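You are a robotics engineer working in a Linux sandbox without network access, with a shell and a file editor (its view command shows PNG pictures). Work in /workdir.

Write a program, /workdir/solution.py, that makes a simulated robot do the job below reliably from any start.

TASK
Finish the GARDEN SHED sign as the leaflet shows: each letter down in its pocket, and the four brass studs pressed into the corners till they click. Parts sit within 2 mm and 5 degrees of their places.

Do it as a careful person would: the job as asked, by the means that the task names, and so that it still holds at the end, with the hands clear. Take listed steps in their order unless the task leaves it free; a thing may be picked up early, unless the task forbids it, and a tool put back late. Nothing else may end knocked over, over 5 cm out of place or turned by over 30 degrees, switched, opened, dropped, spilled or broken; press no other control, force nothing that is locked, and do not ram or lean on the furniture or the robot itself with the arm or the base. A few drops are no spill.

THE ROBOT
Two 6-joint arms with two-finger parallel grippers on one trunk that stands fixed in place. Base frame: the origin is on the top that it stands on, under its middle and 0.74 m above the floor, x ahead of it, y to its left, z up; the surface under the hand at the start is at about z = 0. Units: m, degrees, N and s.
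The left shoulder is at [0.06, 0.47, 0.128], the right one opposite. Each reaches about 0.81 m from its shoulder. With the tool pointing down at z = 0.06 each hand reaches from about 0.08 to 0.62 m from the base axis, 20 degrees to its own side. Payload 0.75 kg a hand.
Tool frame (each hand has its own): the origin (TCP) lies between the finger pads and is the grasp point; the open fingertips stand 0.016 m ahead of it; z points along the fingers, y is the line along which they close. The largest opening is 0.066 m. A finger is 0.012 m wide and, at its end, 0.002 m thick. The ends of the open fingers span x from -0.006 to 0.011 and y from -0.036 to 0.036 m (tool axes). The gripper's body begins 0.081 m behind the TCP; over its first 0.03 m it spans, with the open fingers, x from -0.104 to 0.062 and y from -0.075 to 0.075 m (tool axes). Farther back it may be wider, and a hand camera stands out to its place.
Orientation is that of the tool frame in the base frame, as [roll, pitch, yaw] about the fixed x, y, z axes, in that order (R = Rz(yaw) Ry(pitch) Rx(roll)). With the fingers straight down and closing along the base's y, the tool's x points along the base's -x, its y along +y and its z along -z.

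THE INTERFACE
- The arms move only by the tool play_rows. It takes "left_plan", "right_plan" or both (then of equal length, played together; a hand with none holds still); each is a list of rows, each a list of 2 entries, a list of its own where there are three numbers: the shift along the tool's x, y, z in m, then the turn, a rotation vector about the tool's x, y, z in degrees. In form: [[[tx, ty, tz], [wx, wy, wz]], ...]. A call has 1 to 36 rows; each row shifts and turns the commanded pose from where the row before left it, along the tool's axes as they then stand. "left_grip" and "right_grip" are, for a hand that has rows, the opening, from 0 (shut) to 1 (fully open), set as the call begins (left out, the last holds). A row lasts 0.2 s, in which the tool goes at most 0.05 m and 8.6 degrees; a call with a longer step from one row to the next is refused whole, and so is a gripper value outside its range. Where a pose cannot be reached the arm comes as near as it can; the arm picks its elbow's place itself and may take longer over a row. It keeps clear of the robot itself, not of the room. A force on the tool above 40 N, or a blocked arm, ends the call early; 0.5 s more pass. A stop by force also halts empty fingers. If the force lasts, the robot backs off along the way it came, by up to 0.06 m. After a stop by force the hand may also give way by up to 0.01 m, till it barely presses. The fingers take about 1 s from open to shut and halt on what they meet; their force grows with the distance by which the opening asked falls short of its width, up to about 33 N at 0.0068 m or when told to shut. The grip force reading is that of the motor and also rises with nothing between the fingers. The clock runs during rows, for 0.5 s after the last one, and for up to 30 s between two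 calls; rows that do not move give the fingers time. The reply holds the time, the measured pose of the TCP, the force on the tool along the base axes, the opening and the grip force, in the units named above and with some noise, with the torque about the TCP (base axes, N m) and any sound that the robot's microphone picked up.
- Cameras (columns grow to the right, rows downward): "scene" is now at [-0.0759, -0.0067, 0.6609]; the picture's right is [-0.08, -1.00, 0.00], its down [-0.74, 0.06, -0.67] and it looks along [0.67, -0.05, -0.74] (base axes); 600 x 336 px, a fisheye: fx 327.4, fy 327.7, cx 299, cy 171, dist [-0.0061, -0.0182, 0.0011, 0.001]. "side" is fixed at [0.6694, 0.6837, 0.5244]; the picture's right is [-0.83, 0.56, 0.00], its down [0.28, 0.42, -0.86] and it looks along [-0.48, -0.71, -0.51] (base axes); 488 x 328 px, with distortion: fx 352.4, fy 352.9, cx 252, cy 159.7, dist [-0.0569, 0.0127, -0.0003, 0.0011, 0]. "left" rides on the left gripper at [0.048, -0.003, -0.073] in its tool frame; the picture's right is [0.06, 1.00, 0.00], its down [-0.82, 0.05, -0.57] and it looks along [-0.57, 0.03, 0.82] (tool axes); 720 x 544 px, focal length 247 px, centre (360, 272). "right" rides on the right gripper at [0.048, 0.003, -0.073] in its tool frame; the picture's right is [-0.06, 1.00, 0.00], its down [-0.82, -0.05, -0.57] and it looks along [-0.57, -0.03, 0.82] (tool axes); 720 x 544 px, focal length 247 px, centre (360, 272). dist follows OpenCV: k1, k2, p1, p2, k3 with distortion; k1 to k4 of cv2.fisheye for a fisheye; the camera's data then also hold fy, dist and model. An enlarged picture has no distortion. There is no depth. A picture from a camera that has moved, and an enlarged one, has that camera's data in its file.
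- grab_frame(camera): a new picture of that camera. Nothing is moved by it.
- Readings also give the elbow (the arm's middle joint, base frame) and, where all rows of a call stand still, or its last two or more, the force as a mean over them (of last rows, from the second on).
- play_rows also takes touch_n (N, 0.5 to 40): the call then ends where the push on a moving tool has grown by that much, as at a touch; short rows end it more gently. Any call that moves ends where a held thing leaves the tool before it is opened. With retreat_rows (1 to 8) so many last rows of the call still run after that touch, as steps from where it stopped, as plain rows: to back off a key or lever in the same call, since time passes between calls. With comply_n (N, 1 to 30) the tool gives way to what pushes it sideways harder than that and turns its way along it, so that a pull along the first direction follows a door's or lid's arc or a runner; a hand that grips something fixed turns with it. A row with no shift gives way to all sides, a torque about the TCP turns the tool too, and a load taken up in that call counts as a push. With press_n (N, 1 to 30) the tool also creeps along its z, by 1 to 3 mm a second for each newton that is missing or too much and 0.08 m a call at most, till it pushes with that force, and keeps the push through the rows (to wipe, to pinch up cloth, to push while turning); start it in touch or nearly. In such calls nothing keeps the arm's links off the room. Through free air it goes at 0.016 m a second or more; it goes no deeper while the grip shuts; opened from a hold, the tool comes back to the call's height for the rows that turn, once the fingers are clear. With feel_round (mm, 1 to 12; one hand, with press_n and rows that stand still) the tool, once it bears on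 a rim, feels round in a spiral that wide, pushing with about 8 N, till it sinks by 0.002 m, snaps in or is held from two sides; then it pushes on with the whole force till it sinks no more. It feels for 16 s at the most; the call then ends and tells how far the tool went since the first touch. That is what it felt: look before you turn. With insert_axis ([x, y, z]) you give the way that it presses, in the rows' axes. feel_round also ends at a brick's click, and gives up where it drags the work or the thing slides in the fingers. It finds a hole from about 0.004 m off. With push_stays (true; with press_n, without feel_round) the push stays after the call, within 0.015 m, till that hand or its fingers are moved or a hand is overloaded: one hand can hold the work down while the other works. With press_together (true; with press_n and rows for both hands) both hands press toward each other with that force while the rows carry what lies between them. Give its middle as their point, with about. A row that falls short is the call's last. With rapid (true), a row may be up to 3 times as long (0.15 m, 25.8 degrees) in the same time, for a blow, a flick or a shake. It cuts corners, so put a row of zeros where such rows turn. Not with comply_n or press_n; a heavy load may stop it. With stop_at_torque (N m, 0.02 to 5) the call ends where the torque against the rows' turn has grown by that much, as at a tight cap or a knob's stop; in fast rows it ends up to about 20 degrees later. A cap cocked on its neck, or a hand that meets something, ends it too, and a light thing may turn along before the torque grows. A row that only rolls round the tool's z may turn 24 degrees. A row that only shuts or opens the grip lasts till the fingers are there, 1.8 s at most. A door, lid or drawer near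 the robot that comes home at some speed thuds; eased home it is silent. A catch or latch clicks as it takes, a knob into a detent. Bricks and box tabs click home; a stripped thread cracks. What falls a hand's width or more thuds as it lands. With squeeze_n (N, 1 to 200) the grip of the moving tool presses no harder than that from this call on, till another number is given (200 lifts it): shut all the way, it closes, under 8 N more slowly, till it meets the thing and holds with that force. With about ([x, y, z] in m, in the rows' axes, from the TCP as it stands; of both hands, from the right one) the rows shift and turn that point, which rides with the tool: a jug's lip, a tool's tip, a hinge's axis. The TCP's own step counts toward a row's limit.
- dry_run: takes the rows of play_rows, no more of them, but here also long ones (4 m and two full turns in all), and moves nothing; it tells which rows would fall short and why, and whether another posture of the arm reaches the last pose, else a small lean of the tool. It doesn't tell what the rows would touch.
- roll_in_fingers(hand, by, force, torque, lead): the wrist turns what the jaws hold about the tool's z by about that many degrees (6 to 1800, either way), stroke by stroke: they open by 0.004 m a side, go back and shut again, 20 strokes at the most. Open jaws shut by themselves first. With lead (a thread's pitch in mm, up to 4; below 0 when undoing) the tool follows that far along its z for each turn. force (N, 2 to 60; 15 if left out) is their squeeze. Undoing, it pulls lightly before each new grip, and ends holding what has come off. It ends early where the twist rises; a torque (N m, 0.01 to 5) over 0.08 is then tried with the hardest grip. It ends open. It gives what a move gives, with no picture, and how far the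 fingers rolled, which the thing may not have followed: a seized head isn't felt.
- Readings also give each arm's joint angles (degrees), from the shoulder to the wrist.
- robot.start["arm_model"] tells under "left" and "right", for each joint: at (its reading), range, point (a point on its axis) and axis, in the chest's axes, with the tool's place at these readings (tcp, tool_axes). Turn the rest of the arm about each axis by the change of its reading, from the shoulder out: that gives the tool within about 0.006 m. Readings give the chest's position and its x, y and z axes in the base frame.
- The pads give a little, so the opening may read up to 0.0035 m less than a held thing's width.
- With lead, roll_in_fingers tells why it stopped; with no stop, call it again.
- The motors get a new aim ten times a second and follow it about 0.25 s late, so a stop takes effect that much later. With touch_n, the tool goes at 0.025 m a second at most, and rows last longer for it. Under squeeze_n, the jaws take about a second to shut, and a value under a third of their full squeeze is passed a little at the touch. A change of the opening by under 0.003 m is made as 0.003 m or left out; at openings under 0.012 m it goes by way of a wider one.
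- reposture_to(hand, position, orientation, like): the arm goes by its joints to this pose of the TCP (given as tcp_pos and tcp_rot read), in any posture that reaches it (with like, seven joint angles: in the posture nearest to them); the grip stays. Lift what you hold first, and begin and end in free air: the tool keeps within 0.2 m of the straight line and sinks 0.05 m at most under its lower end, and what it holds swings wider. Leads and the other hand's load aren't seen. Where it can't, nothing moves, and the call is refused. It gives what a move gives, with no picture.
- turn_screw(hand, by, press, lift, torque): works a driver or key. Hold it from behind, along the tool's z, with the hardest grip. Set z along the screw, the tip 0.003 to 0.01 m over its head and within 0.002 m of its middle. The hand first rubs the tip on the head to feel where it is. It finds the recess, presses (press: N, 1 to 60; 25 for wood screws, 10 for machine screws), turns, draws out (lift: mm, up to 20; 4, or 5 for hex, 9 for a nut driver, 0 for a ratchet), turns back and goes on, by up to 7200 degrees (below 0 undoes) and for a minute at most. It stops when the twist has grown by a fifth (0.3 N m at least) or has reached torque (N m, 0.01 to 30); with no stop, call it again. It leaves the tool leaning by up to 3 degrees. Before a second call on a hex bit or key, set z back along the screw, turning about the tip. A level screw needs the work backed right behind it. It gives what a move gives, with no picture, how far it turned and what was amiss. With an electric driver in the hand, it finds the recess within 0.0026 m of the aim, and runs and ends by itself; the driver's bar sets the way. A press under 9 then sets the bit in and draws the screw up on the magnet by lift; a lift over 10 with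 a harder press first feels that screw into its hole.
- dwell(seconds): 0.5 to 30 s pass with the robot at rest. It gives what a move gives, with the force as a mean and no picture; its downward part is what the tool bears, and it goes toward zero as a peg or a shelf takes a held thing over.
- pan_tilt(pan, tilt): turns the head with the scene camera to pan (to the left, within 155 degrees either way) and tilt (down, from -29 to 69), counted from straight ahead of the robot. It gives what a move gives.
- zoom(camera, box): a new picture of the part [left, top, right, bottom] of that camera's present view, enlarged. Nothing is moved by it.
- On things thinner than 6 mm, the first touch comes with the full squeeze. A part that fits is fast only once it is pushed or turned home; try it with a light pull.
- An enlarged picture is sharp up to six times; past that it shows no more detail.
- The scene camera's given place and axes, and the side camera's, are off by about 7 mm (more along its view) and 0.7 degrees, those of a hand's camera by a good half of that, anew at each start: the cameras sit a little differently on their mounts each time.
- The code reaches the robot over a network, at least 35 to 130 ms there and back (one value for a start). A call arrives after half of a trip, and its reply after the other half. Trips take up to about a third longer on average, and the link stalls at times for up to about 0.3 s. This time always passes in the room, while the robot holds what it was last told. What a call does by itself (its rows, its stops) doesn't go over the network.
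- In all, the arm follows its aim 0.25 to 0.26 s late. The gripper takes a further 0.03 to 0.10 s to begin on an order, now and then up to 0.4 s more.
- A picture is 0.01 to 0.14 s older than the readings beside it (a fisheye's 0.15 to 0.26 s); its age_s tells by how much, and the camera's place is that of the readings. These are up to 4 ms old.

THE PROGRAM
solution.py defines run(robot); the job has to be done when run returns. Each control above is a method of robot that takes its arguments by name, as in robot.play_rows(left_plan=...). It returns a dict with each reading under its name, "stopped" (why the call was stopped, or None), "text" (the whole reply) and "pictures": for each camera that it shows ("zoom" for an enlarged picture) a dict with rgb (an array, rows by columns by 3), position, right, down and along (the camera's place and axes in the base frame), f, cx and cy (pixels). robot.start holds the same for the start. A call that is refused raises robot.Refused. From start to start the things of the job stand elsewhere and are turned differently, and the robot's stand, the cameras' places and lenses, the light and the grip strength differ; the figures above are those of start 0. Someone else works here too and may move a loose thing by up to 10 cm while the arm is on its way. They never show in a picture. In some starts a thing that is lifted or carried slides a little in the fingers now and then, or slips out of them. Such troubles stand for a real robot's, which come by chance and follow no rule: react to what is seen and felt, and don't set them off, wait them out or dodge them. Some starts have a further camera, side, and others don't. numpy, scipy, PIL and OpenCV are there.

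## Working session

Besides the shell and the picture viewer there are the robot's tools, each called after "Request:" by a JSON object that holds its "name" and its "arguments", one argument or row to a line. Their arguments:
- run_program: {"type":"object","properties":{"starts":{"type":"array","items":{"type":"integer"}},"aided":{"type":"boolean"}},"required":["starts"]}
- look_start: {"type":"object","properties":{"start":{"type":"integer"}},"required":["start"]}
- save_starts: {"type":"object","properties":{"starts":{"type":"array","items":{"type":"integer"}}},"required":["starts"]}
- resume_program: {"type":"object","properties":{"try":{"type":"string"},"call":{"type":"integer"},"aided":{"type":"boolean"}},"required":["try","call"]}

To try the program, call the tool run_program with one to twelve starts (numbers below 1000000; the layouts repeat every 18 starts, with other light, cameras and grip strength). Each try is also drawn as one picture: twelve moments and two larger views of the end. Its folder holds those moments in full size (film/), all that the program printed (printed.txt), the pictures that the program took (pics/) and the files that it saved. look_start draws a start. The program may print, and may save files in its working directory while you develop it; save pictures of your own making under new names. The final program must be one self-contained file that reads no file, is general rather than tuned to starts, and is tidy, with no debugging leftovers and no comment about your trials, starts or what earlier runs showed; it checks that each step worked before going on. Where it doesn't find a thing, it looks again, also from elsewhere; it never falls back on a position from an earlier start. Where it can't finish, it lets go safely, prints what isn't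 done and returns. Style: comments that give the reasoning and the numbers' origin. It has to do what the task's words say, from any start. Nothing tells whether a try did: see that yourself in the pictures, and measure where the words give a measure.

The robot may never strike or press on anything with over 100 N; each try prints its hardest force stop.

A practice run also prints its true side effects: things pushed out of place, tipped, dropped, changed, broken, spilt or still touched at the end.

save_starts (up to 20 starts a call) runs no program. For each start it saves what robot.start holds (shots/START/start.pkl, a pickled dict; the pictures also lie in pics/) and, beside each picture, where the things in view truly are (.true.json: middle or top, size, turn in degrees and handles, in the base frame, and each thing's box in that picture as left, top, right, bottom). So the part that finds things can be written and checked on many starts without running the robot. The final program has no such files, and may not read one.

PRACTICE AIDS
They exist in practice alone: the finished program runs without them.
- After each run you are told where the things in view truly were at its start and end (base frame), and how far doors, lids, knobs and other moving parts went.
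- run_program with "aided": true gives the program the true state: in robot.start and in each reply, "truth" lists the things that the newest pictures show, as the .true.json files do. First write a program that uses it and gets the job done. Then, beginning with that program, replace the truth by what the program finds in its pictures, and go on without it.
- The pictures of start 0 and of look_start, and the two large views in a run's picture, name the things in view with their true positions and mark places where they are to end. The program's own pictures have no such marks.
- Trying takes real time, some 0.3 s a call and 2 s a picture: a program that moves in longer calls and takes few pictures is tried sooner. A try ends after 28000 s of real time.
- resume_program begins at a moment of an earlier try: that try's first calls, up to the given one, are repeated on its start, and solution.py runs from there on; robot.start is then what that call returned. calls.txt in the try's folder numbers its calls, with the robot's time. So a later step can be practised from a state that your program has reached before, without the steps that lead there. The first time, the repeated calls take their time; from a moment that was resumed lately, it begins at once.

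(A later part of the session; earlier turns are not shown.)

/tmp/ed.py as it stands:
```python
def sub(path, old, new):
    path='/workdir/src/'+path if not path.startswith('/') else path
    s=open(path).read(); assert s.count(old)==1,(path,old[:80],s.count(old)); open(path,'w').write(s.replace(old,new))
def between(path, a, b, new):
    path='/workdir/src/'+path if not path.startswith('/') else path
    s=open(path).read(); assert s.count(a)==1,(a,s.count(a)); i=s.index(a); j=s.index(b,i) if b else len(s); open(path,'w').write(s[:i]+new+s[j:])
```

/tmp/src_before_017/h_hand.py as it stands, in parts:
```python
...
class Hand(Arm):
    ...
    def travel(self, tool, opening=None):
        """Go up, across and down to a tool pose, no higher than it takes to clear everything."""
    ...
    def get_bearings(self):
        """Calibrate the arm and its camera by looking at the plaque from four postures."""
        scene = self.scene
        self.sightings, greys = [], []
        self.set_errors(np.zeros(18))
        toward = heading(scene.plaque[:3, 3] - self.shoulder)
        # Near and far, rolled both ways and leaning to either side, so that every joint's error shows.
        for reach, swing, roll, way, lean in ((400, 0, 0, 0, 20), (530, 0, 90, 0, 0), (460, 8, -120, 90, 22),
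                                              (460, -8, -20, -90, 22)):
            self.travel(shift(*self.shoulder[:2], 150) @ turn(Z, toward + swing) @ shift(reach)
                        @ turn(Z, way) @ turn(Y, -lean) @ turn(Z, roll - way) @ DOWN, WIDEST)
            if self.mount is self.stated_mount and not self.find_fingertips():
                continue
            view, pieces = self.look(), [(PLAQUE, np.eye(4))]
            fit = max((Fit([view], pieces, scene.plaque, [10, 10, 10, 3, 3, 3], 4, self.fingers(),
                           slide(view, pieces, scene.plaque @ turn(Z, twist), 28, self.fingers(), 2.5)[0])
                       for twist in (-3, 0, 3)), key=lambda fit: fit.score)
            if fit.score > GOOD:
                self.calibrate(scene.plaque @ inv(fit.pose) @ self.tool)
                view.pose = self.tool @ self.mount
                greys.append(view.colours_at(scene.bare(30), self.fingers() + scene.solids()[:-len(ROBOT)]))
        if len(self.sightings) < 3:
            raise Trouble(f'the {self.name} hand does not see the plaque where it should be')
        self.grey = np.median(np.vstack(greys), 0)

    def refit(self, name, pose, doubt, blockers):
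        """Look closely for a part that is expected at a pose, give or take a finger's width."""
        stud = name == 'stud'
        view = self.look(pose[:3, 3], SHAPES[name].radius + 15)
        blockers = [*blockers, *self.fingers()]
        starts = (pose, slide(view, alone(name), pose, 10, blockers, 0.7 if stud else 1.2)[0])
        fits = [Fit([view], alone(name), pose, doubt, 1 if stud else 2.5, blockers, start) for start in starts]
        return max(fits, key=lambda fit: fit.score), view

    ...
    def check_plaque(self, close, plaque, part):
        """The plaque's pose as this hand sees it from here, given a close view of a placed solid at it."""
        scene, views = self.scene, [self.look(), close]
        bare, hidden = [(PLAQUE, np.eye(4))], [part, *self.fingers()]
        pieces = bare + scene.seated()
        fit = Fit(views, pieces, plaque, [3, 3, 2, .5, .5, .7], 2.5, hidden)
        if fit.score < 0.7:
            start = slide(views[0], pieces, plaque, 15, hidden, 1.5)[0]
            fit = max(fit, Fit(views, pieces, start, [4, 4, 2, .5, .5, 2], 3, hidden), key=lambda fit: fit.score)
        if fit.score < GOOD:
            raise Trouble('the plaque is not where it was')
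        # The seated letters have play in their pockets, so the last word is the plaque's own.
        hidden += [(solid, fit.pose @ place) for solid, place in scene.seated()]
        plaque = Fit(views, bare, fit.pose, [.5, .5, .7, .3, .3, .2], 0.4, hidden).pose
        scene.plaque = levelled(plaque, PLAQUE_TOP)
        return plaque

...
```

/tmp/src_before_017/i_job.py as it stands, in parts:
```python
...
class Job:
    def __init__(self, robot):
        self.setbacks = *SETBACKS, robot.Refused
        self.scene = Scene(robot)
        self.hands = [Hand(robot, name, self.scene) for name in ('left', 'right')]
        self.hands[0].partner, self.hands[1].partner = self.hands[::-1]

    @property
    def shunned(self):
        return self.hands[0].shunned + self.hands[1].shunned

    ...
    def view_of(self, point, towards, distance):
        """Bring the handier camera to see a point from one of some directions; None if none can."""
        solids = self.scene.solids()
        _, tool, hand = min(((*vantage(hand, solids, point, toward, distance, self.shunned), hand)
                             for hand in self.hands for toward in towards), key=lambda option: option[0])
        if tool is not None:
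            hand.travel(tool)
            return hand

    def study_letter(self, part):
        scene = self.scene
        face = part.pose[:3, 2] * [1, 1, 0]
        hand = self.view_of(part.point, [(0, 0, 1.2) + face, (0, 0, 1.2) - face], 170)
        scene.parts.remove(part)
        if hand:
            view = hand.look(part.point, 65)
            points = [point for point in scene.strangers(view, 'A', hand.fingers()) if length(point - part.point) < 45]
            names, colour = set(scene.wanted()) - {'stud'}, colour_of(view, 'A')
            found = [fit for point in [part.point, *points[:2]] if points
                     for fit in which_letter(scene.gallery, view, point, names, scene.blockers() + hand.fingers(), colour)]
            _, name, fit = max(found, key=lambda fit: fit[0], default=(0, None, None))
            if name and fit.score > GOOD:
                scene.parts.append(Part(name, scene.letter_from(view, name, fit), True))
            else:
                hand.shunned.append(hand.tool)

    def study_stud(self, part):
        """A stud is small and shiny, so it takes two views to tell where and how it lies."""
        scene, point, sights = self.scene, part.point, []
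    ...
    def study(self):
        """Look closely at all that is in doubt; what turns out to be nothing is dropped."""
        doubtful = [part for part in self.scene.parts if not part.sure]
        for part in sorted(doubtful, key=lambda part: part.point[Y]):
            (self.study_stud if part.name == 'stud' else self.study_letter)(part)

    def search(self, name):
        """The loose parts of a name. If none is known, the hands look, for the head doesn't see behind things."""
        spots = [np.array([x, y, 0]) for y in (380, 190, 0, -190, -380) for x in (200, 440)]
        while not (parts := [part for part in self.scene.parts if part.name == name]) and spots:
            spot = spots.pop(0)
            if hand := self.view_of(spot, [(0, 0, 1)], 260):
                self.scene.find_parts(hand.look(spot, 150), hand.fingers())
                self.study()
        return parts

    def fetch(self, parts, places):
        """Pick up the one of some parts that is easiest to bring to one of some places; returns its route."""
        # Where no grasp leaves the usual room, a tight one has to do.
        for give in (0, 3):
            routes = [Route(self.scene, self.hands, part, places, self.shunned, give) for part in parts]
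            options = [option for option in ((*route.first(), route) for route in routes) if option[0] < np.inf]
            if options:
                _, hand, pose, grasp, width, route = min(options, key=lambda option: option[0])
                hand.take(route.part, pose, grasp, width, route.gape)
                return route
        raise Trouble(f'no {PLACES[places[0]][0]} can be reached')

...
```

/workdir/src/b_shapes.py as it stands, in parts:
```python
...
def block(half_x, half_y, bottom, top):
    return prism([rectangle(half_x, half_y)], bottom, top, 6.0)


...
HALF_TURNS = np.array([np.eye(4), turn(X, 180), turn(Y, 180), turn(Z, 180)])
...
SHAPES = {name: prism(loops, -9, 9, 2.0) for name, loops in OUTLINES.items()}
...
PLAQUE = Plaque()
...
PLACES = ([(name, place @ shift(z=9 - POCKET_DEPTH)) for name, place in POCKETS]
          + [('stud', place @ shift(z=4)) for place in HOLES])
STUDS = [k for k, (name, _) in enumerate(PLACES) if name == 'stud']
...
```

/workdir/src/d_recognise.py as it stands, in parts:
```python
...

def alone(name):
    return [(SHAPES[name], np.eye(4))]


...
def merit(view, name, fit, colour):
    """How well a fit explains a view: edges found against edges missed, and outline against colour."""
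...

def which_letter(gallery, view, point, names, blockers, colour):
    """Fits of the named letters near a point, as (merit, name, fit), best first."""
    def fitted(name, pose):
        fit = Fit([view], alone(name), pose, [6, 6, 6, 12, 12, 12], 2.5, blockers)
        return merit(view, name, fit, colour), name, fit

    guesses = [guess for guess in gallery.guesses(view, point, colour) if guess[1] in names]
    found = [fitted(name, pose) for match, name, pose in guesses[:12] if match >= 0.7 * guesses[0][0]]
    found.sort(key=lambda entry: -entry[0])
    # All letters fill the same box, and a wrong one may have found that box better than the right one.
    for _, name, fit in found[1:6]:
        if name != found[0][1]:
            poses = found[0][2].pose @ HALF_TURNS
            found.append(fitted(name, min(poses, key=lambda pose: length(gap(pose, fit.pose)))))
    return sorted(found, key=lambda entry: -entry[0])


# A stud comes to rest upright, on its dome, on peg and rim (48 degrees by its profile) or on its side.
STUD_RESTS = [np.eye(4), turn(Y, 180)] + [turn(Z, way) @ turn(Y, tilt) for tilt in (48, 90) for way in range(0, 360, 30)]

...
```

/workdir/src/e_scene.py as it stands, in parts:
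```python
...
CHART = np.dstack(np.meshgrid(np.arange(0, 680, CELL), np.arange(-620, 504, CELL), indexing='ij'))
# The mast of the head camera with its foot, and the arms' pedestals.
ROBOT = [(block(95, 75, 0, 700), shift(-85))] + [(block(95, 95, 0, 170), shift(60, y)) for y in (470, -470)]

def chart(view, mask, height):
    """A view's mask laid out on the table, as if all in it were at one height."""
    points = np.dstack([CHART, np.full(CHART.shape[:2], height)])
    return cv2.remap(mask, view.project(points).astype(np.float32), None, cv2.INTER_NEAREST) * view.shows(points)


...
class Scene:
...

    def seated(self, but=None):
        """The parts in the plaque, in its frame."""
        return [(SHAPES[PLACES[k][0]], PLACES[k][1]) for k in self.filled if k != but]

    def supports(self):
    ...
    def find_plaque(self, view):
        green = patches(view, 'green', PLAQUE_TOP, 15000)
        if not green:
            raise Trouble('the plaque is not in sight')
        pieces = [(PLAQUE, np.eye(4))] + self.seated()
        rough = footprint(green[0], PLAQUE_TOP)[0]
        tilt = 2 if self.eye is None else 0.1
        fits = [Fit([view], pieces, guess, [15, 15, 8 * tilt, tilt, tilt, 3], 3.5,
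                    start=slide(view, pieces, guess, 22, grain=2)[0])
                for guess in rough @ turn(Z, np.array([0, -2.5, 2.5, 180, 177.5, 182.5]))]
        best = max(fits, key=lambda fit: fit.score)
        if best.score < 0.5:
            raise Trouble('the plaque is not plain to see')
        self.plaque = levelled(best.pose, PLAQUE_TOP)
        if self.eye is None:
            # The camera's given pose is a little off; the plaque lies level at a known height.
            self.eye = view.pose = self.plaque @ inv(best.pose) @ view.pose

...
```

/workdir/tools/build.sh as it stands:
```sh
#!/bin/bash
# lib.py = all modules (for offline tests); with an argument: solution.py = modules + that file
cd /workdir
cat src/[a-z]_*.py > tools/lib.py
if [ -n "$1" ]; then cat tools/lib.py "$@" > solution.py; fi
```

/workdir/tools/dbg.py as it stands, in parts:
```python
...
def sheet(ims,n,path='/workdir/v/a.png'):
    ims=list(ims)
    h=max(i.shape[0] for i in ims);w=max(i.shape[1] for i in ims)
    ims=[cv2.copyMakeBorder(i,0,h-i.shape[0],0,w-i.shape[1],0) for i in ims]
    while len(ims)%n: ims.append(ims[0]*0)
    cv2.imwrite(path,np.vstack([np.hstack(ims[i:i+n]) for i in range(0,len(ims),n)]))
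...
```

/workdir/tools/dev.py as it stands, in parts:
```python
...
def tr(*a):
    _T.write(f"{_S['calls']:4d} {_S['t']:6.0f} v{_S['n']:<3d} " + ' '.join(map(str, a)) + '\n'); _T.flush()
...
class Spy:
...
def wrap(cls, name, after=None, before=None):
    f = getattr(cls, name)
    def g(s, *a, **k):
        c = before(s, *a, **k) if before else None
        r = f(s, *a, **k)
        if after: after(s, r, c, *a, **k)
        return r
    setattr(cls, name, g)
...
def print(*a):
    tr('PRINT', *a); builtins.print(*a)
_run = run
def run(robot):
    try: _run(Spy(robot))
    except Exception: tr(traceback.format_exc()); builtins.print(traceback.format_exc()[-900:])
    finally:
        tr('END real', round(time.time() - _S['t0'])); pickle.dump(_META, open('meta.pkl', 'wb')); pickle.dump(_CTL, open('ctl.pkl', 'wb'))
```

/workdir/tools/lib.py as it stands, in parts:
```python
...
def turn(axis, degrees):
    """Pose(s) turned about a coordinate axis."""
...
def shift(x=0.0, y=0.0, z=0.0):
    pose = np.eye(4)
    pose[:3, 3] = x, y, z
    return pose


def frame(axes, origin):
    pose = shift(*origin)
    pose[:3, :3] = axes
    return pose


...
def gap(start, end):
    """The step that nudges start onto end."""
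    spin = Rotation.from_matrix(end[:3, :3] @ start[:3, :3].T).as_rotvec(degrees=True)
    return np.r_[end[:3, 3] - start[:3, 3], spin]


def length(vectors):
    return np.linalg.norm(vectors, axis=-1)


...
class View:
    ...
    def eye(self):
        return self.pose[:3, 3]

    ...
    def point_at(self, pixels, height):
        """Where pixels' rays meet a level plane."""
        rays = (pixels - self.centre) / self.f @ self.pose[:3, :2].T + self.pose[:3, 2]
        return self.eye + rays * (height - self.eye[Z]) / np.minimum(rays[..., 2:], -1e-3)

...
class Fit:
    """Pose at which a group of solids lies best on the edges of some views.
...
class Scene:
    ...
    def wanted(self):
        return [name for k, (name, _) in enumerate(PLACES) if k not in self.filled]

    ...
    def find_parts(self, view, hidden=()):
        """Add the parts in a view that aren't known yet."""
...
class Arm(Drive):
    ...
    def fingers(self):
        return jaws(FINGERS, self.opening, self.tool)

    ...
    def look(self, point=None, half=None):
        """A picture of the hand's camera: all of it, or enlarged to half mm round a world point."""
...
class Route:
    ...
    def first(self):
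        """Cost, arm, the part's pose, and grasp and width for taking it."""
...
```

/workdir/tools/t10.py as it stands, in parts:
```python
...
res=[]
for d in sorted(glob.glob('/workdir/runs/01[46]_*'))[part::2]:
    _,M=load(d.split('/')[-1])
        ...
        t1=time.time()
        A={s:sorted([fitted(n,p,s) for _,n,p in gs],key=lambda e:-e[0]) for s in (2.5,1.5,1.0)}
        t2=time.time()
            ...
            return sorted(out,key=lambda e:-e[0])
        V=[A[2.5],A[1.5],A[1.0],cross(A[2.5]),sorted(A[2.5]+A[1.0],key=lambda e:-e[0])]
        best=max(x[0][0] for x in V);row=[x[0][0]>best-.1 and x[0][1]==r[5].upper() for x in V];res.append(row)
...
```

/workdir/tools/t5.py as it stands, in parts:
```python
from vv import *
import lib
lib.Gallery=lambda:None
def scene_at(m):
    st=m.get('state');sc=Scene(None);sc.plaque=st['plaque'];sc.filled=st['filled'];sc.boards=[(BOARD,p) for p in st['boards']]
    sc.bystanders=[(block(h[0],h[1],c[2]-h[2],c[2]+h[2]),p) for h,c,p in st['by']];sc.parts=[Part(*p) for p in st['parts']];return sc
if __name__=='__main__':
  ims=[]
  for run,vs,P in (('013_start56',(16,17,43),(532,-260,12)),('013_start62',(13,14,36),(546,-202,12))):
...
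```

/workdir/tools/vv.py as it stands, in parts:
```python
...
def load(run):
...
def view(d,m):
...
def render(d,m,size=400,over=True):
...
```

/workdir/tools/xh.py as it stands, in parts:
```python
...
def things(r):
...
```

```bash
cd /workdir; sed -i 's/01\[46\]_\*/016_*/; s/(2.5,1.5,1.0)/(2.5,1.5,1.25)/; s/A\[1.0\],cross(A\[2.5\]),sorted(A\[2.5\]+A\[1.0\],key=lambda e:-e\[0\])/A[1.25],sorted(A[2.5]+A[1.5],key=lambda e:-e[0]),sorted(A[2.5]+A[1.25],key=lambda e:-e[0]),cross(sorted(A[2.5]+A[1.5],key=lambda e:-e[0]))/' tools/t10.py; (OMP_NUM_THREADS=1 python tools/t10.py 0 > /tmp/o0 2>&1 & OMP_NUM_THREADS=1 python tools/t10.py 1 > /tmp/o1 2>&1; wait); cat /tmp/o0 /tmp/o1
```

```text
016_start70 22 r 90 ['R-0.36/t90', 'R-0.75/t87', 'R-0.80/t86', 'R-0.36/t90', 'R-0.36/t90', 'R-0.36/t90'] 0.1 0.8
016_start70 96 n 34 ['H-0.09/t33', 'N0.57/t33', 'N0.57/t33', 'N0.57/t33', 'N0.57/t33', 'N0.57/t33'] 0.1 0.6
016_start73 55 r 0 ['R0.20/t1', 'R0.22/t3', 'R0.05/t2', 'R0.22/t3', 'R0.20/t1', 'R0.22/t3'] 0.1 0.4
016_start75 21 r 32 ['R0.47/t32', 'R0.28/t32', 'R0.47/t32', 'R0.47/t32', 'R0.47/t32', 'R0.47/t32'] 0.1 0.7
016_start79 17 h 90 ['H0.11/t91', 'H0.11/t91', 'H-0.40/t96', 'H0.11/t91', 'H0.11/t91', 'H0.11/t91'] 0.1 0.8
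016_start79 18 g 30 ['G-0.49/t150', 'G0.31/t30', 'G0.31/t30', 'G0.31/t30', 'G0.31/t30', 'G0.31/t30'] 0.1 0.6
016_start79 19 n 32 ['N-0.02/t28', 'N0.35/t32', 'N0.38/t32', 'N0.35/t32', 'N0.38/t32', 'N0.35/t32'] 0.1 0.5
016_start79 35 a 0 ['A0.01/t177', 'A0.17/t5', 'A0.05/t6', 'A0.17/t5', 'A0.05/t6', 'A0.17/t5'] 0.1 0.6
016_start79 39 a 0 ['A0.02/t4', 'A0.02/t5', 'A0.18/t0', 'A0.02/t5', 'A0.18/t0', 'A0.02/t5'] 0.1 0.5
016_start79 92 r 90 ['R0.01/t89', 'R0.01/t89', 'R-0.30/t87', 'R0.01/t89', 'R0.01/t89', 'R0.01/t89'] 0.1 0.8
33 [28 30 28 32 32 32]
016_start72 42 g 0 ['H-2.00/t4', 'H-2.03/t2', 'H-2.03/t4', 'H-2.00/t4', 'H-2.00/t4', 'S-1.96/t7'] 0.1 0.8
016_start72 49 g 0 ['G-0.27/t9', 'G-0.38/t10', 'G-0.21/t7', 'G-0.27/t9', 'G-0.21/t7', 'G-0.27/t9'] 0.1 0.8
016_start74 57 r 33 ['R-0.37/t22', 'R0.28/t34', 'R0.28/t34', 'R0.28/t34', 'R0.28/t34', 'R0.28/t34'] 0.1 0.4
016_start74 97 e 0 ['E-0.09/t5', 'E0.33/t3', 'E0.33/t177', 'E0.33/t3', 'E0.33/t177', 'E0.33/t3'] 0.1 0.5
016_start74 167 d 180 ['D0.22/t179', 'D0.22/t179', 'D0.09/t180', 'D0.22/t179', 'D0.22/t179', 'D0.22/t179'] 0.1 0.3
016_start74 175 d 0 ['D0.15/t6', 'D-0.02/t176', 'D0.15/t174', 'D0.15/t6', 'D0.15/t174', 'D0.15/t6'] 0.1 0.3
016_start80 69 n 0 ['H-0.36/t179', 'N-0.68/t22', 'N-0.89/t16', 'H-0.36/t179', 'H-0.36/t179', 'N0.20/t1'] 0.1 0.7
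016_start80 84 n 0 ['N0.39/t1', 'N0.49/t1', 'N0.40/t1', 'N0.49/t1', 'N0.40/t1', 'N0.49/t1'] 0.1 0.5
016_start82 56 r 0 ['R0.09/t2', 'R0.20/t4', 'R0.20/t4', 'R0.20/t4', 'R0.20/t4', 'R0.20/t4'] 0.1 0.4
37 [31 33 34 35 35 36]
```

```bash
cd /workdir; cat > /tmp/e2.py <<'E'
from ed import *
between('d_recognise.py','def which_letter(','# A stud comes to rest','''def which_letter(gallery, view, point, names, blockers, colour):
    """Fits of the named letters near a point, as (merit, name, fit), best first."""
    def fitted(name, pose, slack):
        fit = Fit([view], alone(name), pose, [6, 6, 6, 12, 12, 12], slack, blockers)
        return merit(view, name, fit, colour), name, fit

    guesses = [guess for guess in gallery.guesses(view, point, colour) if guess[1] in names]
    found = [fitted(name, pose, slack) for match, name, pose in guesses[:12] if match >= 0.7 * guesses[0][0]
             for slack in LETTER_SLACKS]
    found.sort(key=lambda entry: -entry[0])
    # All letters fill the same box, and a wrong one may have found that box better than the right one.
    for _, name, fit in found[1:12]:
        if name != found[0][1]:
            poses = found[0][2].pose @ HALF_TURNS
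            found.append(fitted(name, min(poses, key=lambda pose: length(gap(pose, fit.pose))), 1))
    return sorted(found, key=lambda entry: -entry[0])


''')
sub('d_recognise.py','''def alone(name):''','''# A wide search for edges pulls in from farther off; a narrow one keeps close edges apart.
LETTER_SLACKS = 2.5, 1.4


def alone(name):''')
sub('h_hand.py','''        fits = [Fit([view], alone(name), pose, doubt, 1 if stud else 2.5, blockers, start) for start in starts]
''','''        fits = [Fit([view], alone(name), pose, doubt, slack, blockers, start)
                for start in starts for slack in ([1] if stud else LETTER_SLACKS)]
''')
sub('i_job.py','''        self.hands[0].partner, self.hands[1].partner = self.hands[::-1]
''','''        self.hands[0].partner, self.hands[1].partner = self.hands[::-1]
        self.viewpoints = []  # tool poses already looked from; a second look is better taken from elsewhere
''')
sub('i_job.py','''toward, distance, self.shunned), hand)''','''toward, distance, self.viewpoints), hand)''')
sub('i_job.py','''        if tool is not None:
            hand.travel(tool)''','''        if tool is not None:
            self.viewpoints.append(tool)
            hand.travel(tool)''')
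sub('i_job.py','''True))
            else:
                hand.shunned.append(hand.tool)
''','''True))
''')
between('i_job.py','    def search(self, name):','    def fetch(','''    def search(self, name):
        """The loose parts of a name. If none is known, the hands look: the head can't see behind things."""
        scene = self.scene
        names = [part.name for part in scene.parts]
        if name not in names:
            # A letter of which there seem to be too many may be the missing one.
            for part in scene.parts:
                part.sure &= names.count(part.name) <= scene.wanted().count(part.name)
            self.study()
        spots = [np.array([x, y, 0]) for x in (300, 120, 480) for y in (380, 190, 0, -190, -380)]
        while not (parts := [part for part in scene.parts if part.name == name]) and spots:
            spot = spots.pop(0)
            if hand := self.view_of(spot, [(0, 0, 1)], 260):
                scene.find_parts(hand.look(spot, 150), hand.fingers())
                self.study()
        return parts

''')
E
cd /tmp && python e2.py; cd /workdir; tools/build.sh; grep -n "STUDY\|search" runs/015_start*/trace.txt | wc -l; python tools/vv.py -s410 -raw 016_start75 214 215 216 217 218 219 220 221 222
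```

```text
212
```

View /workdir/v/a.png

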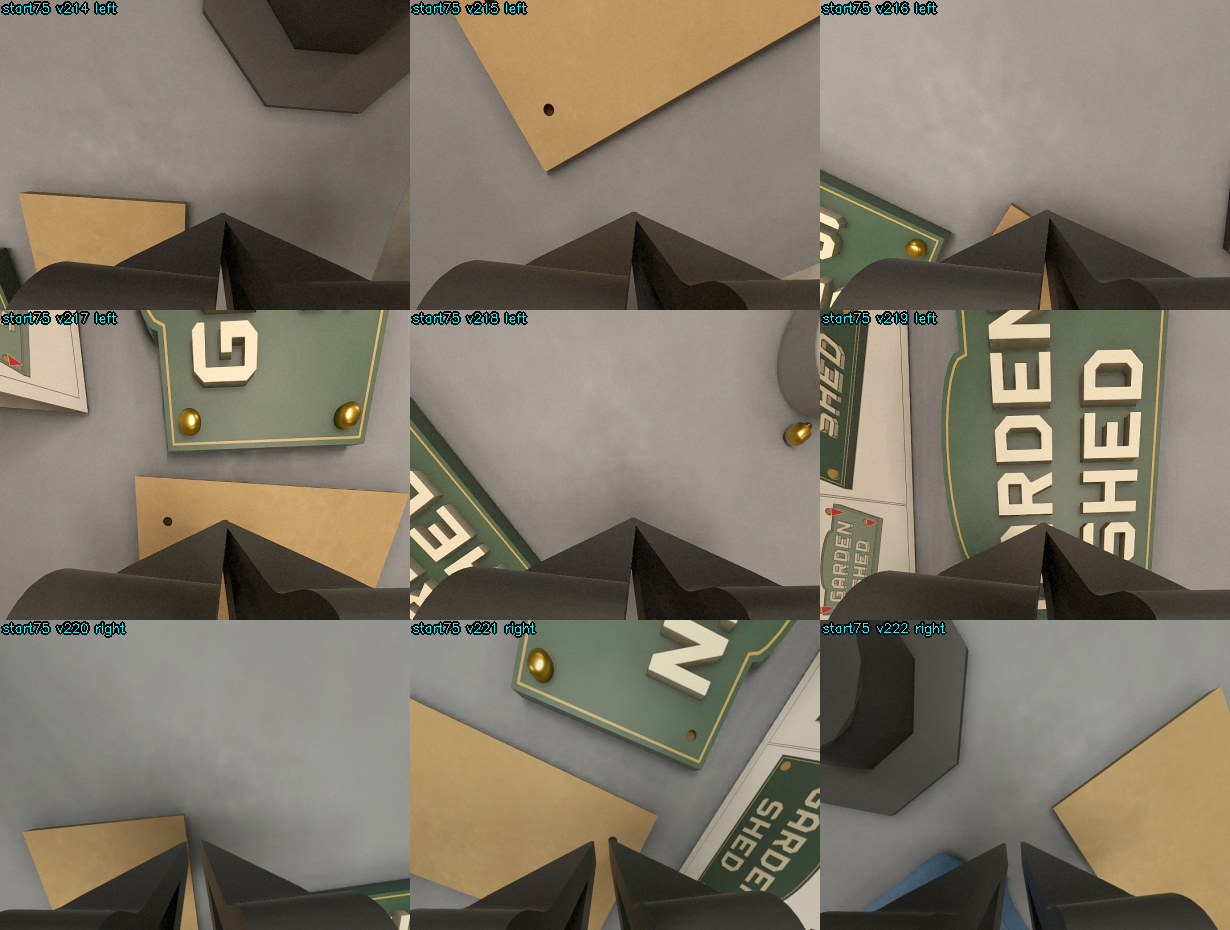

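```bash
cd /workdir; cat > tools/t11.py <<'E'
from vv import *
d,M=load('016_start75');m=M[218];v=view(d,m);k=v.size[0]/410
px=np.array([(779-410,365-310),(782-410,335-310),(784-410,392-310),(795-410,408-310),(812-410,417-310),(790-410,315-310)])*k
for h in(0,10,20):
    P=v.point_at(px,h)[:,:2];A=np.c_[2*P,np.ones(len(P))];s=np.linalg.lstsq(A,(P**2).sum(1),rcond=None)[0];print(h,P.round(),s[:2],np.sqrt(s[2]+s[:2]@s[:2]))
print(v.point_at(np.array([[798-410,433-310]])*k,9))
ims=[]
for n in (218,229,240):
    ims.append(render(d,M[n],600,False))
import glob
sheet(ims[:1]+[cv2.resize(cv2.imread(sorted(glob.glob(d+'/pics/*scene.png'))[-1])[236:,240:360],None,fx=4.5,fy=4.5,interpolation=cv2.INTER_CUBIC)],2)
E
python tools/t11.py; ls runs/016_start75/film; sed -n 728,735p runs/016_start75/calls.txt | cut -c1-200
```

```text
0 [[ 41.  -8.]
 [ 34. -27.]
 [ 41.  13.]
 [ 34.  29.]
 [ 22.  43.]
 [ 26. -37.]] [-11.7    1.23] 53.8051027482558
10 [[ 47.  -8.]
 [ 41. -26.]
 [ 47.  12.]
 [ 41.  28.]
 [ 29.  42.]
 [ 33. -35.]] [-3.52  1.22] 51.73728432402365
20 [[ 53.  -8.]
 [ 47. -25.]
 [ 53.  12.]
 [ 47.  27.]
 [ 36.  40.]
 [ 40. -34.]] [4.65 1.2 ] 49.66946589979146
[[41.34 48.94  9.  ]]
00_0s.png
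01_77s.png
02_194s.png
03_352s.png
04_542s.png
05_690s.png
06_924s.png
07_1146s.png
08_1307s.png
09_1427s.png
10_1588s.png
11_1669s.png
728 1055.9 s zoom
729 1057.9 s play_rows
730 1058.8 s play_rows
731 1060.0 s play_rows
732 1064.5 s play_rows
733 1065.3 s reposture_to
734 1065.4 s grab_frame
735 1065.5 s zoom
```

View /workdir/runs/016_start75/film.png

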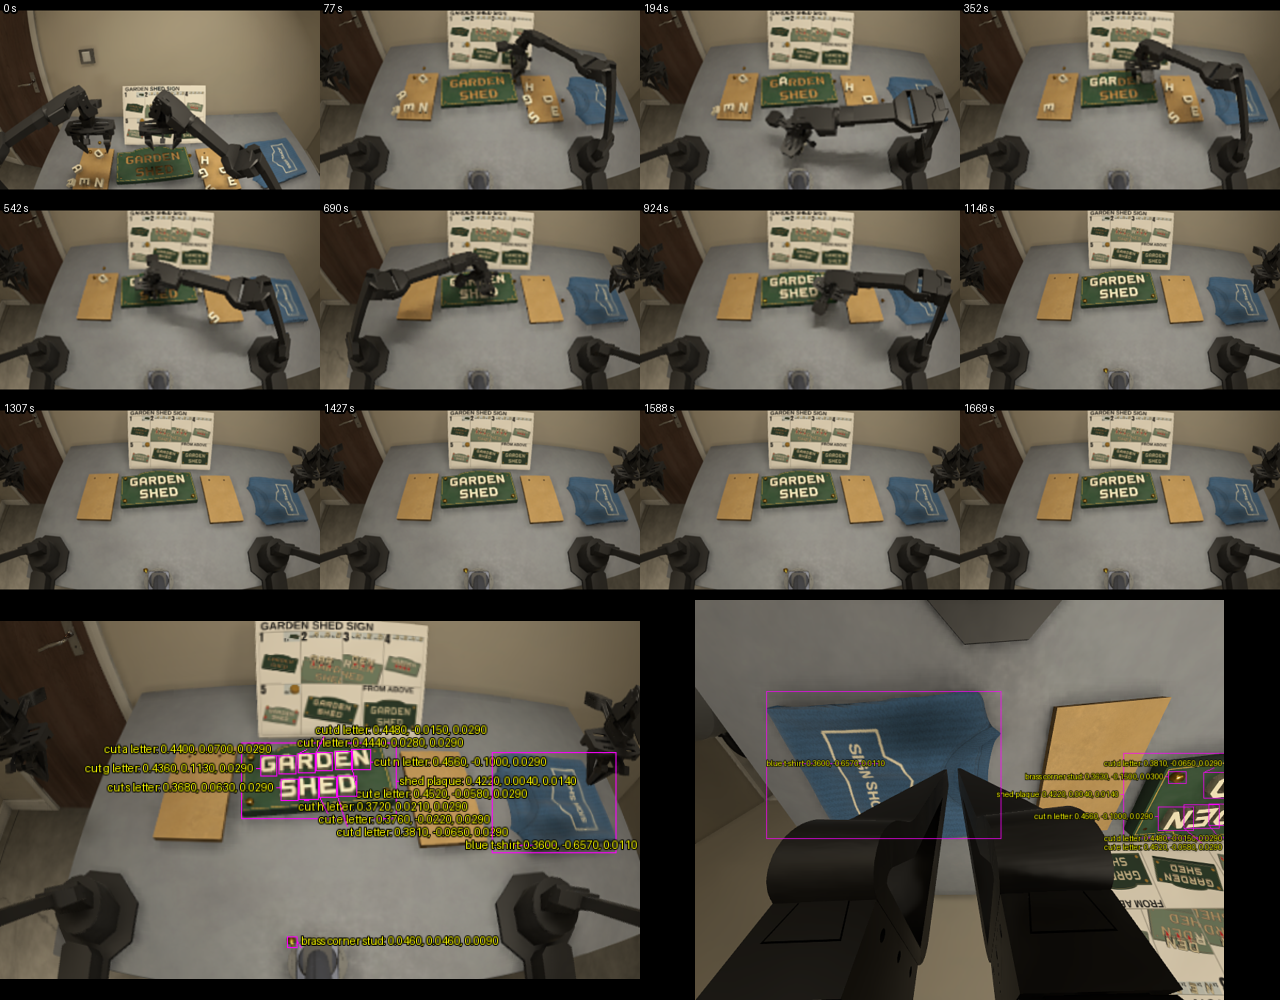

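```bash
cd /workdir; ls shots | head -30 | tr '\n' ' '; cat > /tmp/e3.py <<'E'
from ed import *
between('e_scene.py',"# The mast of the head camera with its foot","\n\ndef chart(",'''# The head camera's mast, its round foot (as an octagon) and the arms' pedestals.
ROBOT = ([(block(95, 75, 0, 700), shift(-85))]
         + [(block(52, 22, 0, 20), turn(Z, way)) for way in range(0, 180, 45)]
         + [(block(95, 95, 0, 170), shift(60, y)) for y in (470, -470)])
''')
sub('/workdir/tools/dev.py',"    try: _run(Spy(robot))","""    spy = Spy(robot)
    if 'arm_model' not in robot.start or not {'left', 'right'} <= set(robot.start.get('pictures') or {}):
        st = dict(robot.start); pics = {h: robot.grab_frame(camera=h)['pictures'][h] for h in ('left', 'right')}
        st['pictures'] = pics; tr('RESUMED', list(st))
        if 'arm_model' not in st: st['arm_model'] = pickle.load(open('/workdir/shots/0/start.pkl', 'rb'))['arm_model']
        spy.start = st
    try: _run(spy)""")
E
cd /tmp && python e3.py; cd /workdir; tools/build.sh tools/dev.py; python -c "import solution" ; rm -rf dv trace.txt
```

```text
0 1 10 11 12 13 14 15 16 17 2 3 4 5 6 7 8 9 
```

Request:
{"name": "resume_program", "arguments": {
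  "try": "016_start75",
  "call": 733,
  "aided": true
}}

```text
start 75: the program ran to its end; ended at 1147 s after 254 calls; force stops 0; side effects: none; picture: runs/017_start75/film.png
truly, at the start (base frame, m): shed plaque middle [0.422, 0.004, 0.014], turned -85.0 degrees; cut g letter middle [0.343, -0.213, 0.026], turned 104.0 degrees; cut a letter middle [0.366, 0.356, 0.026], turned -135.0 degrees; cut r letter middle [0.288, 0.372, 0.02], turned -177.0 degrees; cut d letter middle [0.346, -0.315, 0.026], turned -172.0 degrees; cut e letter middle [0.299, 0.304, 0.026], turned -173.0 degrees; cut n letter middle [0.301, 0.236, 0.026], turned 91.0 degrees; cut s letter middle [0.255, -0.228, 0.026], turned -53.0 degrees; cut h letter middle [0.413, -0.234, 0.026], turned -101.0 degrees; cut e letter middle [0.283, -0.334, 0.026], turned -92.0 degrees; cut d letter middle [0.462, 0.27, 0.026], turned 133.0 degrees; brass corner stud middle [0.48, 0.32, 0.02], turned -90.0 degrees; brass corner stud middle [0.558, 0.288, 0.009], turned 89.0 degrees; brass corner stud middle [0.355, -0.403, 0.009], turned -95.0 degrees; letter board middle [0.38, 0.28, 0.009], turned -90.0 degrees; leaflet middle [0.648, -0.059, 0.133], turned -90.0 degrees
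truly, at the end (base frame, m): shed plaque middle [0.422, 0.004, 0.014], turned -85.0 degrees; cut g letter middle [0.436, 0.113, 0.029], turned -84.0 degrees; cut a letter middle [0.44, 0.07, 0.029], turned -84.0 degrees; cut r letter middle [0.444, 0.028, 0.029], turned -85.0 degrees; cut d letter middle [0.448, -0.015, 0.029], turned -85.0 degrees; cut e letter middle [0.452, -0.058, 0.029], turned -84.0 degrees; cut n letter middle [0.456, -0.1, 0.029], turned -84.0 degrees; cut s letter middle [0.368, 0.063, 0.029], turned 95.0 degrees; cut h letter middle [0.372, 0.021, 0.029], turned -85.0 degrees; cut e letter middle [0.376, -0.022, 0.029], turned -85.0 degrees; cut d letter middle [0.381, -0.065, 0.029], turned -85.0 degrees; brass corner stud middle [0.334, 0.144, 0.03], turned 8.0 degrees; brass corner stud middle [0.46, 0.156, 0.03], turned 176.0 degrees; brass corner stud middle [0.363, -0.15, 0.03], turned -112.0 degrees; brass corner stud middle [0.046, 0.046, 0.009], turned 105.0 degrees; blue t-shirt middle [0.36, -0.657, 0.011], its own corners (two of the hem, then the upper outer ends) [[0.314, -0.5, 0.009], [0.406, -0.5, 0.01], [0.46, -0.602, 0.01], [0.259, -0.602, 0.01]], the middle of its top edge [0.36, -0.474, 0.002], 29% lying open
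gain: the plaque is not plain to see
Trying again: the plaque is not plain to see
Trying again: the plaque is not plain to see
Trying again: the plaque is not plain to see
Trying again: the plaque is not plain to see
Trying again: the plaque is not plain to see
Trying again: the plaque is not plain to see
Trying again: the plaque is not plain to see
Trying again: the plaque is not plain to see
Trying again: the plaque is not plain to see
Trying again: the plaque is not plain to see
Trying again: the plaque is not plain to see
Trying again: the plaque is not plain to see
Trying again: the plaque is not plain to see
Trying again: the plaque is not plain to see
Trying again: the plaque is not plain to see
Trying again: the plaque is not plain to see
Trying again: the plaque is not plain to see
Trying again: the plaque is not plain to see
Trying again: the plaque is not plain to see
Trying again: the plaque is not plain to see
Trying again: the plaque is not plain to see
Trying again: the plaque is not plain to see
Trying again: the plaque is not plain to see
Trying again: the plaque is not plain to see
Trying again: the plaque is not plain to see
Trying again: the plaque is not plain to see
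Trying again: the plaque is not plain to see
Trying again: the plaque is not plain to see
Trying again: the plaque is not plain to see
Trying again: the plaque is not plain to see
Trying again: the plaque is not plain to see
Trying again: the plaque is not plain to see
Trying again: the plaque is not plain to see
Trying again: the plaque is not plain to see
Trying again: the plaque is not plain to see
Trying again: the plaque is not plain to see
Trying again: the plaque is not plain to see
Trying again: the plaque is not plain to see
Trying again: the plaque is not plain to see
Trying again: the plaque is not plain to see
Trying again: the plaque is not plain to see
Trying again: the plaque is not plain to see
Trying again: the plaque is not plain to see
Trying again: the plaque is not plain to see
Trying again: the plaque is not plain to see
Trying again: the plaque is not plain to see
Trying again: the plaque is not plain to see
Not done: G (place 1) is not in; A (place 2) is not in; R (place 3) is not in; D (place 4) is not in; E (place 5) is not in; N (place 6) is not in; S (place 7) is not in; H (place 8) is not in; E (place 9) is not in; D (place 10) is not in; stud (place 11) is not in; stud (place 12) is not in; stud (place 13) is not in; stud (place 14) is not in
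```

```bash
cd /workdir; cat > /tmp/e4.py <<'E'
from ed import *
sub('h_hand.py',"view, pieces = self.look(), [(PLAQUE, np.eye(4))]","view, pieces = self.look(), scene.sign()")
sub('h_hand.py',"""        bare, hidden = [(PLAQUE, np.eye(4))], [part, *self.fingers()]
        pieces = bare + scene.seated()
""","""        pieces, hidden = scene.sign(), [part, *self.fingers()]
""")
sub('h_hand.py',"plaque = Fit(views, bare, fit.pose,","plaque = Fit(views, pieces[:1], fit.pose,")
sub('e_scene.py',"""        pieces = [(PLAQUE, np.eye(4))] + self.seated()
""","""        pieces = self.sign()
""")
sub('e_scene.py','''    def seated(self, but=None):
        """The parts in the plaque, in its frame."""
        return [(SHAPES[PLACES[k][0]], PLACES[k][1]) for k in self.filled if k != but]
''','''    def seated(self):
        """The parts in the plaque, in its frame."""
        return [(SHAPES[PLACES[k][0]], PLACES[k][1]) for k in self.filled]

    def sign(self):
        return [(PLAQUE, np.eye(4))] + self.seated()
''')
open('/workdir/tools/res75.py','w').write('''
def _seed(s, r, c, robot):
    s.scene.filled = set(pickle.load(open('/workdir/runs/016_start75/meta.pkl', 'rb'))[212]['state']['filled']); s.scene.clicked = s.scene.filled & set(STUDS)
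wrap(Job, '__init__', _seed)
''')
E
cd /tmp && python e4.py; cd /workdir; grep -n "seated(" src/*; tools/build.sh tools/dev.py tools/res75.py; head -3 runs/017_start75/trace.txt | cut -c1-300
```

```text
src/e_scene.py:74:    def seated(self):
src/e_scene.py:79:        return [(PLAQUE, np.eye(4))] + self.seated()
src/e_scene.py:82:        return self.boards + [(solid, self.plaque @ place) for solid, place in PLAQUE_BLOCKS + self.seated()]
src/e_scene.py:215:        known = self.loose(but) + [(solid, self.plaque @ place) for solid, place in self.seated()] + self.bystanders
src/h_hand.py:134:        hidden += [(solid, fit.pose @ place) for solid, place in scene.seated()]
   0      0 v0   RESUMED ['stopped', 'text', 'time_s', 'left_tcp_pos', 'left_tcp_rot', 'left_force', 'left_torque', 'left_opening', 'left_gripper_force', 'left_joint angles', 'left_elbow', 'right_tcp_pos', 'right_tcp_rot', 'right_force', 'right_torque', 'right_opening', 'right_gripper_force', 'right
   7   1069 v1   PRINT Trying again: the plaque is not plain to see
  12   1070 v2   PRINT Trying again: the plaque is not plain to see
```

Request:
{"name": "resume_program", "arguments": {
  "try": "016_start75",
  "call": 733,
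  "aided": true
}}

```text
start 75: the program ran to its end; ended at 1232 s after 116 calls; force stops 0; side effects: none; picture: runs/018_start75/film.png
truly, at the start (base frame, m): shed plaque middle [0.422, 0.004, 0.014], turned -85.0 degrees; cut g letter middle [0.343, -0.213, 0.026], turned 104.0 degrees; cut a letter middle [0.366, 0.356, 0.026], turned -135.0 degrees; cut r letter middle [0.288, 0.372, 0.02], turned -177.0 degrees; cut d letter middle [0.346, -0.315, 0.026], turned -172.0 degrees; cut e letter middle [0.299, 0.304, 0.026], turned -173.0 degrees; cut n letter middle [0.301, 0.236, 0.026], turned 91.0 degrees; cut s letter middle [0.255, -0.228, 0.026], turned -53.0 degrees; cut h letter middle [0.413, -0.234, 0.026], turned -101.0 degrees; cut e letter middle [0.283, -0.334, 0.026], turned -92.0 degrees; cut d letter middle [0.462, 0.27, 0.026], turned 133.0 degrees; brass corner stud middle [0.48, 0.32, 0.02], turned -90.0 degrees; brass corner stud middle [0.558, 0.288, 0.009], turned 89.0 degrees; brass corner stud middle [0.355, -0.403, 0.009], turned -95.0 degrees; letter board middle [0.38, 0.28, 0.009], turned -90.0 degrees; leaflet middle [0.648, -0.059, 0.133], turned -90.0 degrees
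truly, at the end (base frame, m): shed plaque middle [0.422, 0.004, 0.014], turned -84.0 degrees; cut g letter middle [0.436, 0.113, 0.029], turned -84.0 degrees; cut a letter middle [0.44, 0.07, 0.029], turned -84.0 degrees; cut r letter middle [0.444, 0.028, 0.029], turned -85.0 degrees; cut d letter middle [0.448, -0.015, 0.029], turned -85.0 degrees; cut e letter middle [0.452, -0.058, 0.029], turned -84.0 degrees; cut n letter middle [0.456, -0.1, 0.029], turned -84.0 degrees; cut s letter middle [0.368, 0.063, 0.029], turned 95.0 degrees; cut h letter middle [0.372, 0.021, 0.029], turned -85.0 degrees; cut e letter middle [0.376, -0.022, 0.029], turned -85.0 degrees; cut d letter middle [0.381, -0.065, 0.029], turned -85.0 degrees; brass corner stud middle [0.334, 0.144, 0.03], turned 8.0 degrees; brass corner stud middle [0.46, 0.156, 0.03], turned 176.0 degrees; brass corner stud middle [0.363, -0.15, 0.03], turned -112.0 degrees; brass corner stud middle [0.488, -0.138, 0.03], turned 80.0 degrees; blue t-shirt middle [0.36, -0.657, 0.011], its own corners (two of the hem, then the upper outer ends) [[0.314, -0.5, 0.009], [0.406, -0.5, 0.01], [0.46, -0.602, 0.01], [0.259, -0.602, 0.01]], the middle of its top edge [0.36, -0.474, 0.002], 29% lying open
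The sign is finished.
```

```bash
cd /workdir; awk 'length>118 {print FILENAME":"FNR": "length": "$0}' src/*.py; grep -n "outlines\|trusts\|\.cover\b\|\.share\b" src/*.py tools/dbg.py tools/dev.py tools/vv.py tools/sum.py; python - <<'E'
import ast,re,collections
s=open('/workdir/tools/lib.py').read();t=ast.parse(s)
words=collections.Counter(re.findall(r'\w+',s))
for n in ast.walk(t):
    if isinstance(n,(ast.FunctionDef,ast.ClassDef)) and words[n.name]<2: print('unused',n.name)
    if isinstance(n,ast.Name) and isinstance(n.ctx,ast.Store) and words[n.id]<2: print('unused name',n.id)
    if isinstance(n,ast.Attribute) and isinstance(n.ctx,ast.Store) and not any(isinstance(m,ast.Attribute) and isinstance(m.ctx,ast.Load) and m.attr==n.attr for m in ast.walk(t)): print('unread attr',n.attr)
    if isinstance(n,ast.FunctionDef):
        loads={m.id for m in ast.walk(n) if isinstance(m,ast.Name) and isinstance(m.ctx,ast.Load)}
        st={m.id for m in ast.walk(n) if isinstance(m,ast.Name) and isinstance(m.ctx,ast.Store)}|{a.arg for a in n.args.args}
        u=st-loads-{'_','self'}
        if u: print(n.name,'unused locals',u)
E
```

```text
src/c_vision.py:116: 120:         cv2.warpAffine(np.ascontiguousarray(tile['rgb'], np.uint8), np.c_[k * np.eye(2), corner + centre + (k - 1) / 2],
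src/c_vision.py:165: 122:         offsets = steps[1:-1] + 2 ** level * peak * 0.5 * (after - before) / np.maximum(2 * middle - before - after, 1e-9)
src/d_recognise.py:77: 121:         layers = cv2.GaussianBlur(np.dstack([2 * patch[..., 3], edges.real, edges.imag]).astype(np.float32), (0, 0), 1.2)
src/d_recognise.py:145: 121: STUD_RESTS = [np.eye(4), turn(Y, 180)] + [turn(Z, way) @ turn(Y, tilt) for tilt in (48, 90) for way in range(0, 360, 30)]
src/e_scene.py:107: 122:         return [part for part in self.parts if clearance(points, [(SHAPES[part.name], part.pose)], table=False).min() < 4]
src/e_scene.py:133: 122:         view.grey = np.median(view.colours_at(np.array([(x, y, 0) for x in (100, 130) for y in range(-320, 321, 20)])), 0)
src/e_scene.py:205: 119:             away = unit(np.diff([clearance(carry(pose, [[0, 0, z]]) * [1, 1, 0] + [0, 0, 8], self.boards, 80, False)[0]
src/e_scene.py:231: 121:             found = which_letter(self.gallery, view, points[0], names, [*self.blockers(), *hidden], colour_of(view, 'A'))
src/g_plan.py:92: 127:         room, height = (hand_room(tools[able], np.broadcast_to(openings, len(tools))[able], things) for things in (solids, []))
src/g_plan.py:95: 122:         costs[able] = np.where((room > -2 - give) & (height > 2.5 - give / 3), 2.5 * np.exp(-room.clip(-5) / 1.6), np.inf)
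src/g_plan.py:96: 134:         costs[able] += (lean[able] / 70) ** 2 + (lean[able] / 44) ** 4 + np.exp(-margins / [5, 5, 10, 5, 5, 4]) @ [1, 1, 2, 1, 1, 0.5]
src/g_plan.py:124: 121:         return strain(arm, tools, np.tile(openings, len(poses)), self.solids, self.shunned, give).reshape(len(poses), -1)
src/g_plan.py:148: 123:         takes = [self.costs(arm, starts, self.grasps, self.widths + self.gape, self.give) + self.fuss for arm in self.arms]
src/h_hand.py:49: 127:                 room = min(room, clearance(points @ tools[:, :3, :3].transpose(0, 2, 1) + tools[:, None, :3, 3], solids).min())
src/h_hand.py:203: 124:             self.move(shift(z=-6 - off[Z]) @ self.tool if length(off[:2]) < 0.3 else shift(z=-6) @ touching, 15, free=False)
src/i_job.py:62: 119:             points = [point for point in scene.strangers(view, 'A', hand.fingers()) if length(point - part.point) < 45]
src/i_job.py:65: 123:                      for fit in which_letter(scene.gallery, view, point, names, scene.blockers() + hand.fingers(), colour)]
src/i_job.py:80: 125:                 near = [other for other in scene.strangers(view, 'stud', hand.fingers(), part) if length(other - point) < 45]
src/i_job.py:142: 125:         _, tool, hand = min(((*easiest(hand, tools, strain(hand, shift(z=10) @ tools, 0, solids, self.shunned) + lean), hand)
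src/i_job.py:183: 122:         """Bring the held part to its place, or to the table for a better grasp; returns whether it is still under way."""
src/i_job.py:201: 121:         """The open places of the earliest step, a stud that hasn't clicked first. What keeps failing waits till last."""
src/b_shapes.py:4:    """Triangles that fill flat outlines (holes included), cut into strips at every corner's y."""
src/b_shapes.py:119:# Letters are 34 x 46 x 18 with strokes 9 wide; outlines as measured in close pictures.
src/c_vision.py:141:        self.share = len(keep) / max(len(points), 1)
src/c_vision.py:185:        self.score, self.count, self.share, self.cover = 0.0, 0, 0.0, inv(prior)
src/c_vision.py:189:            outlines = [Outline(view, pieces, self.pose, blockers) for view in views]
src/c_vision.py:190:            used = [(o, max(slack * k, 0.9)) for o, k in zip(outlines, scales) if len(o) > 5]
src/c_vision.py:194:                normal, pull, trusts = prior.copy(), prior @ gap(self.pose, guess), []
src/c_vision.py:201:                    trusts.append(trust)
src/c_vision.py:206:        self.outlines, self.trusts = [o for o, _ in used], trusts
src/c_vision.py:207:        trust = np.concatenate(trusts)
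src/c_vision.py:208:        self.score, self.count, self.cover = trust.mean(), len(trust), inv(normal)
src/c_vision.py:209:        self.share = max(o.share for o in outlines)
edges unused locals {'eye'}
unused point_at
unused __len__
unread attr cover
unread attr outlines
unread attr trusts
unread attr cover
```

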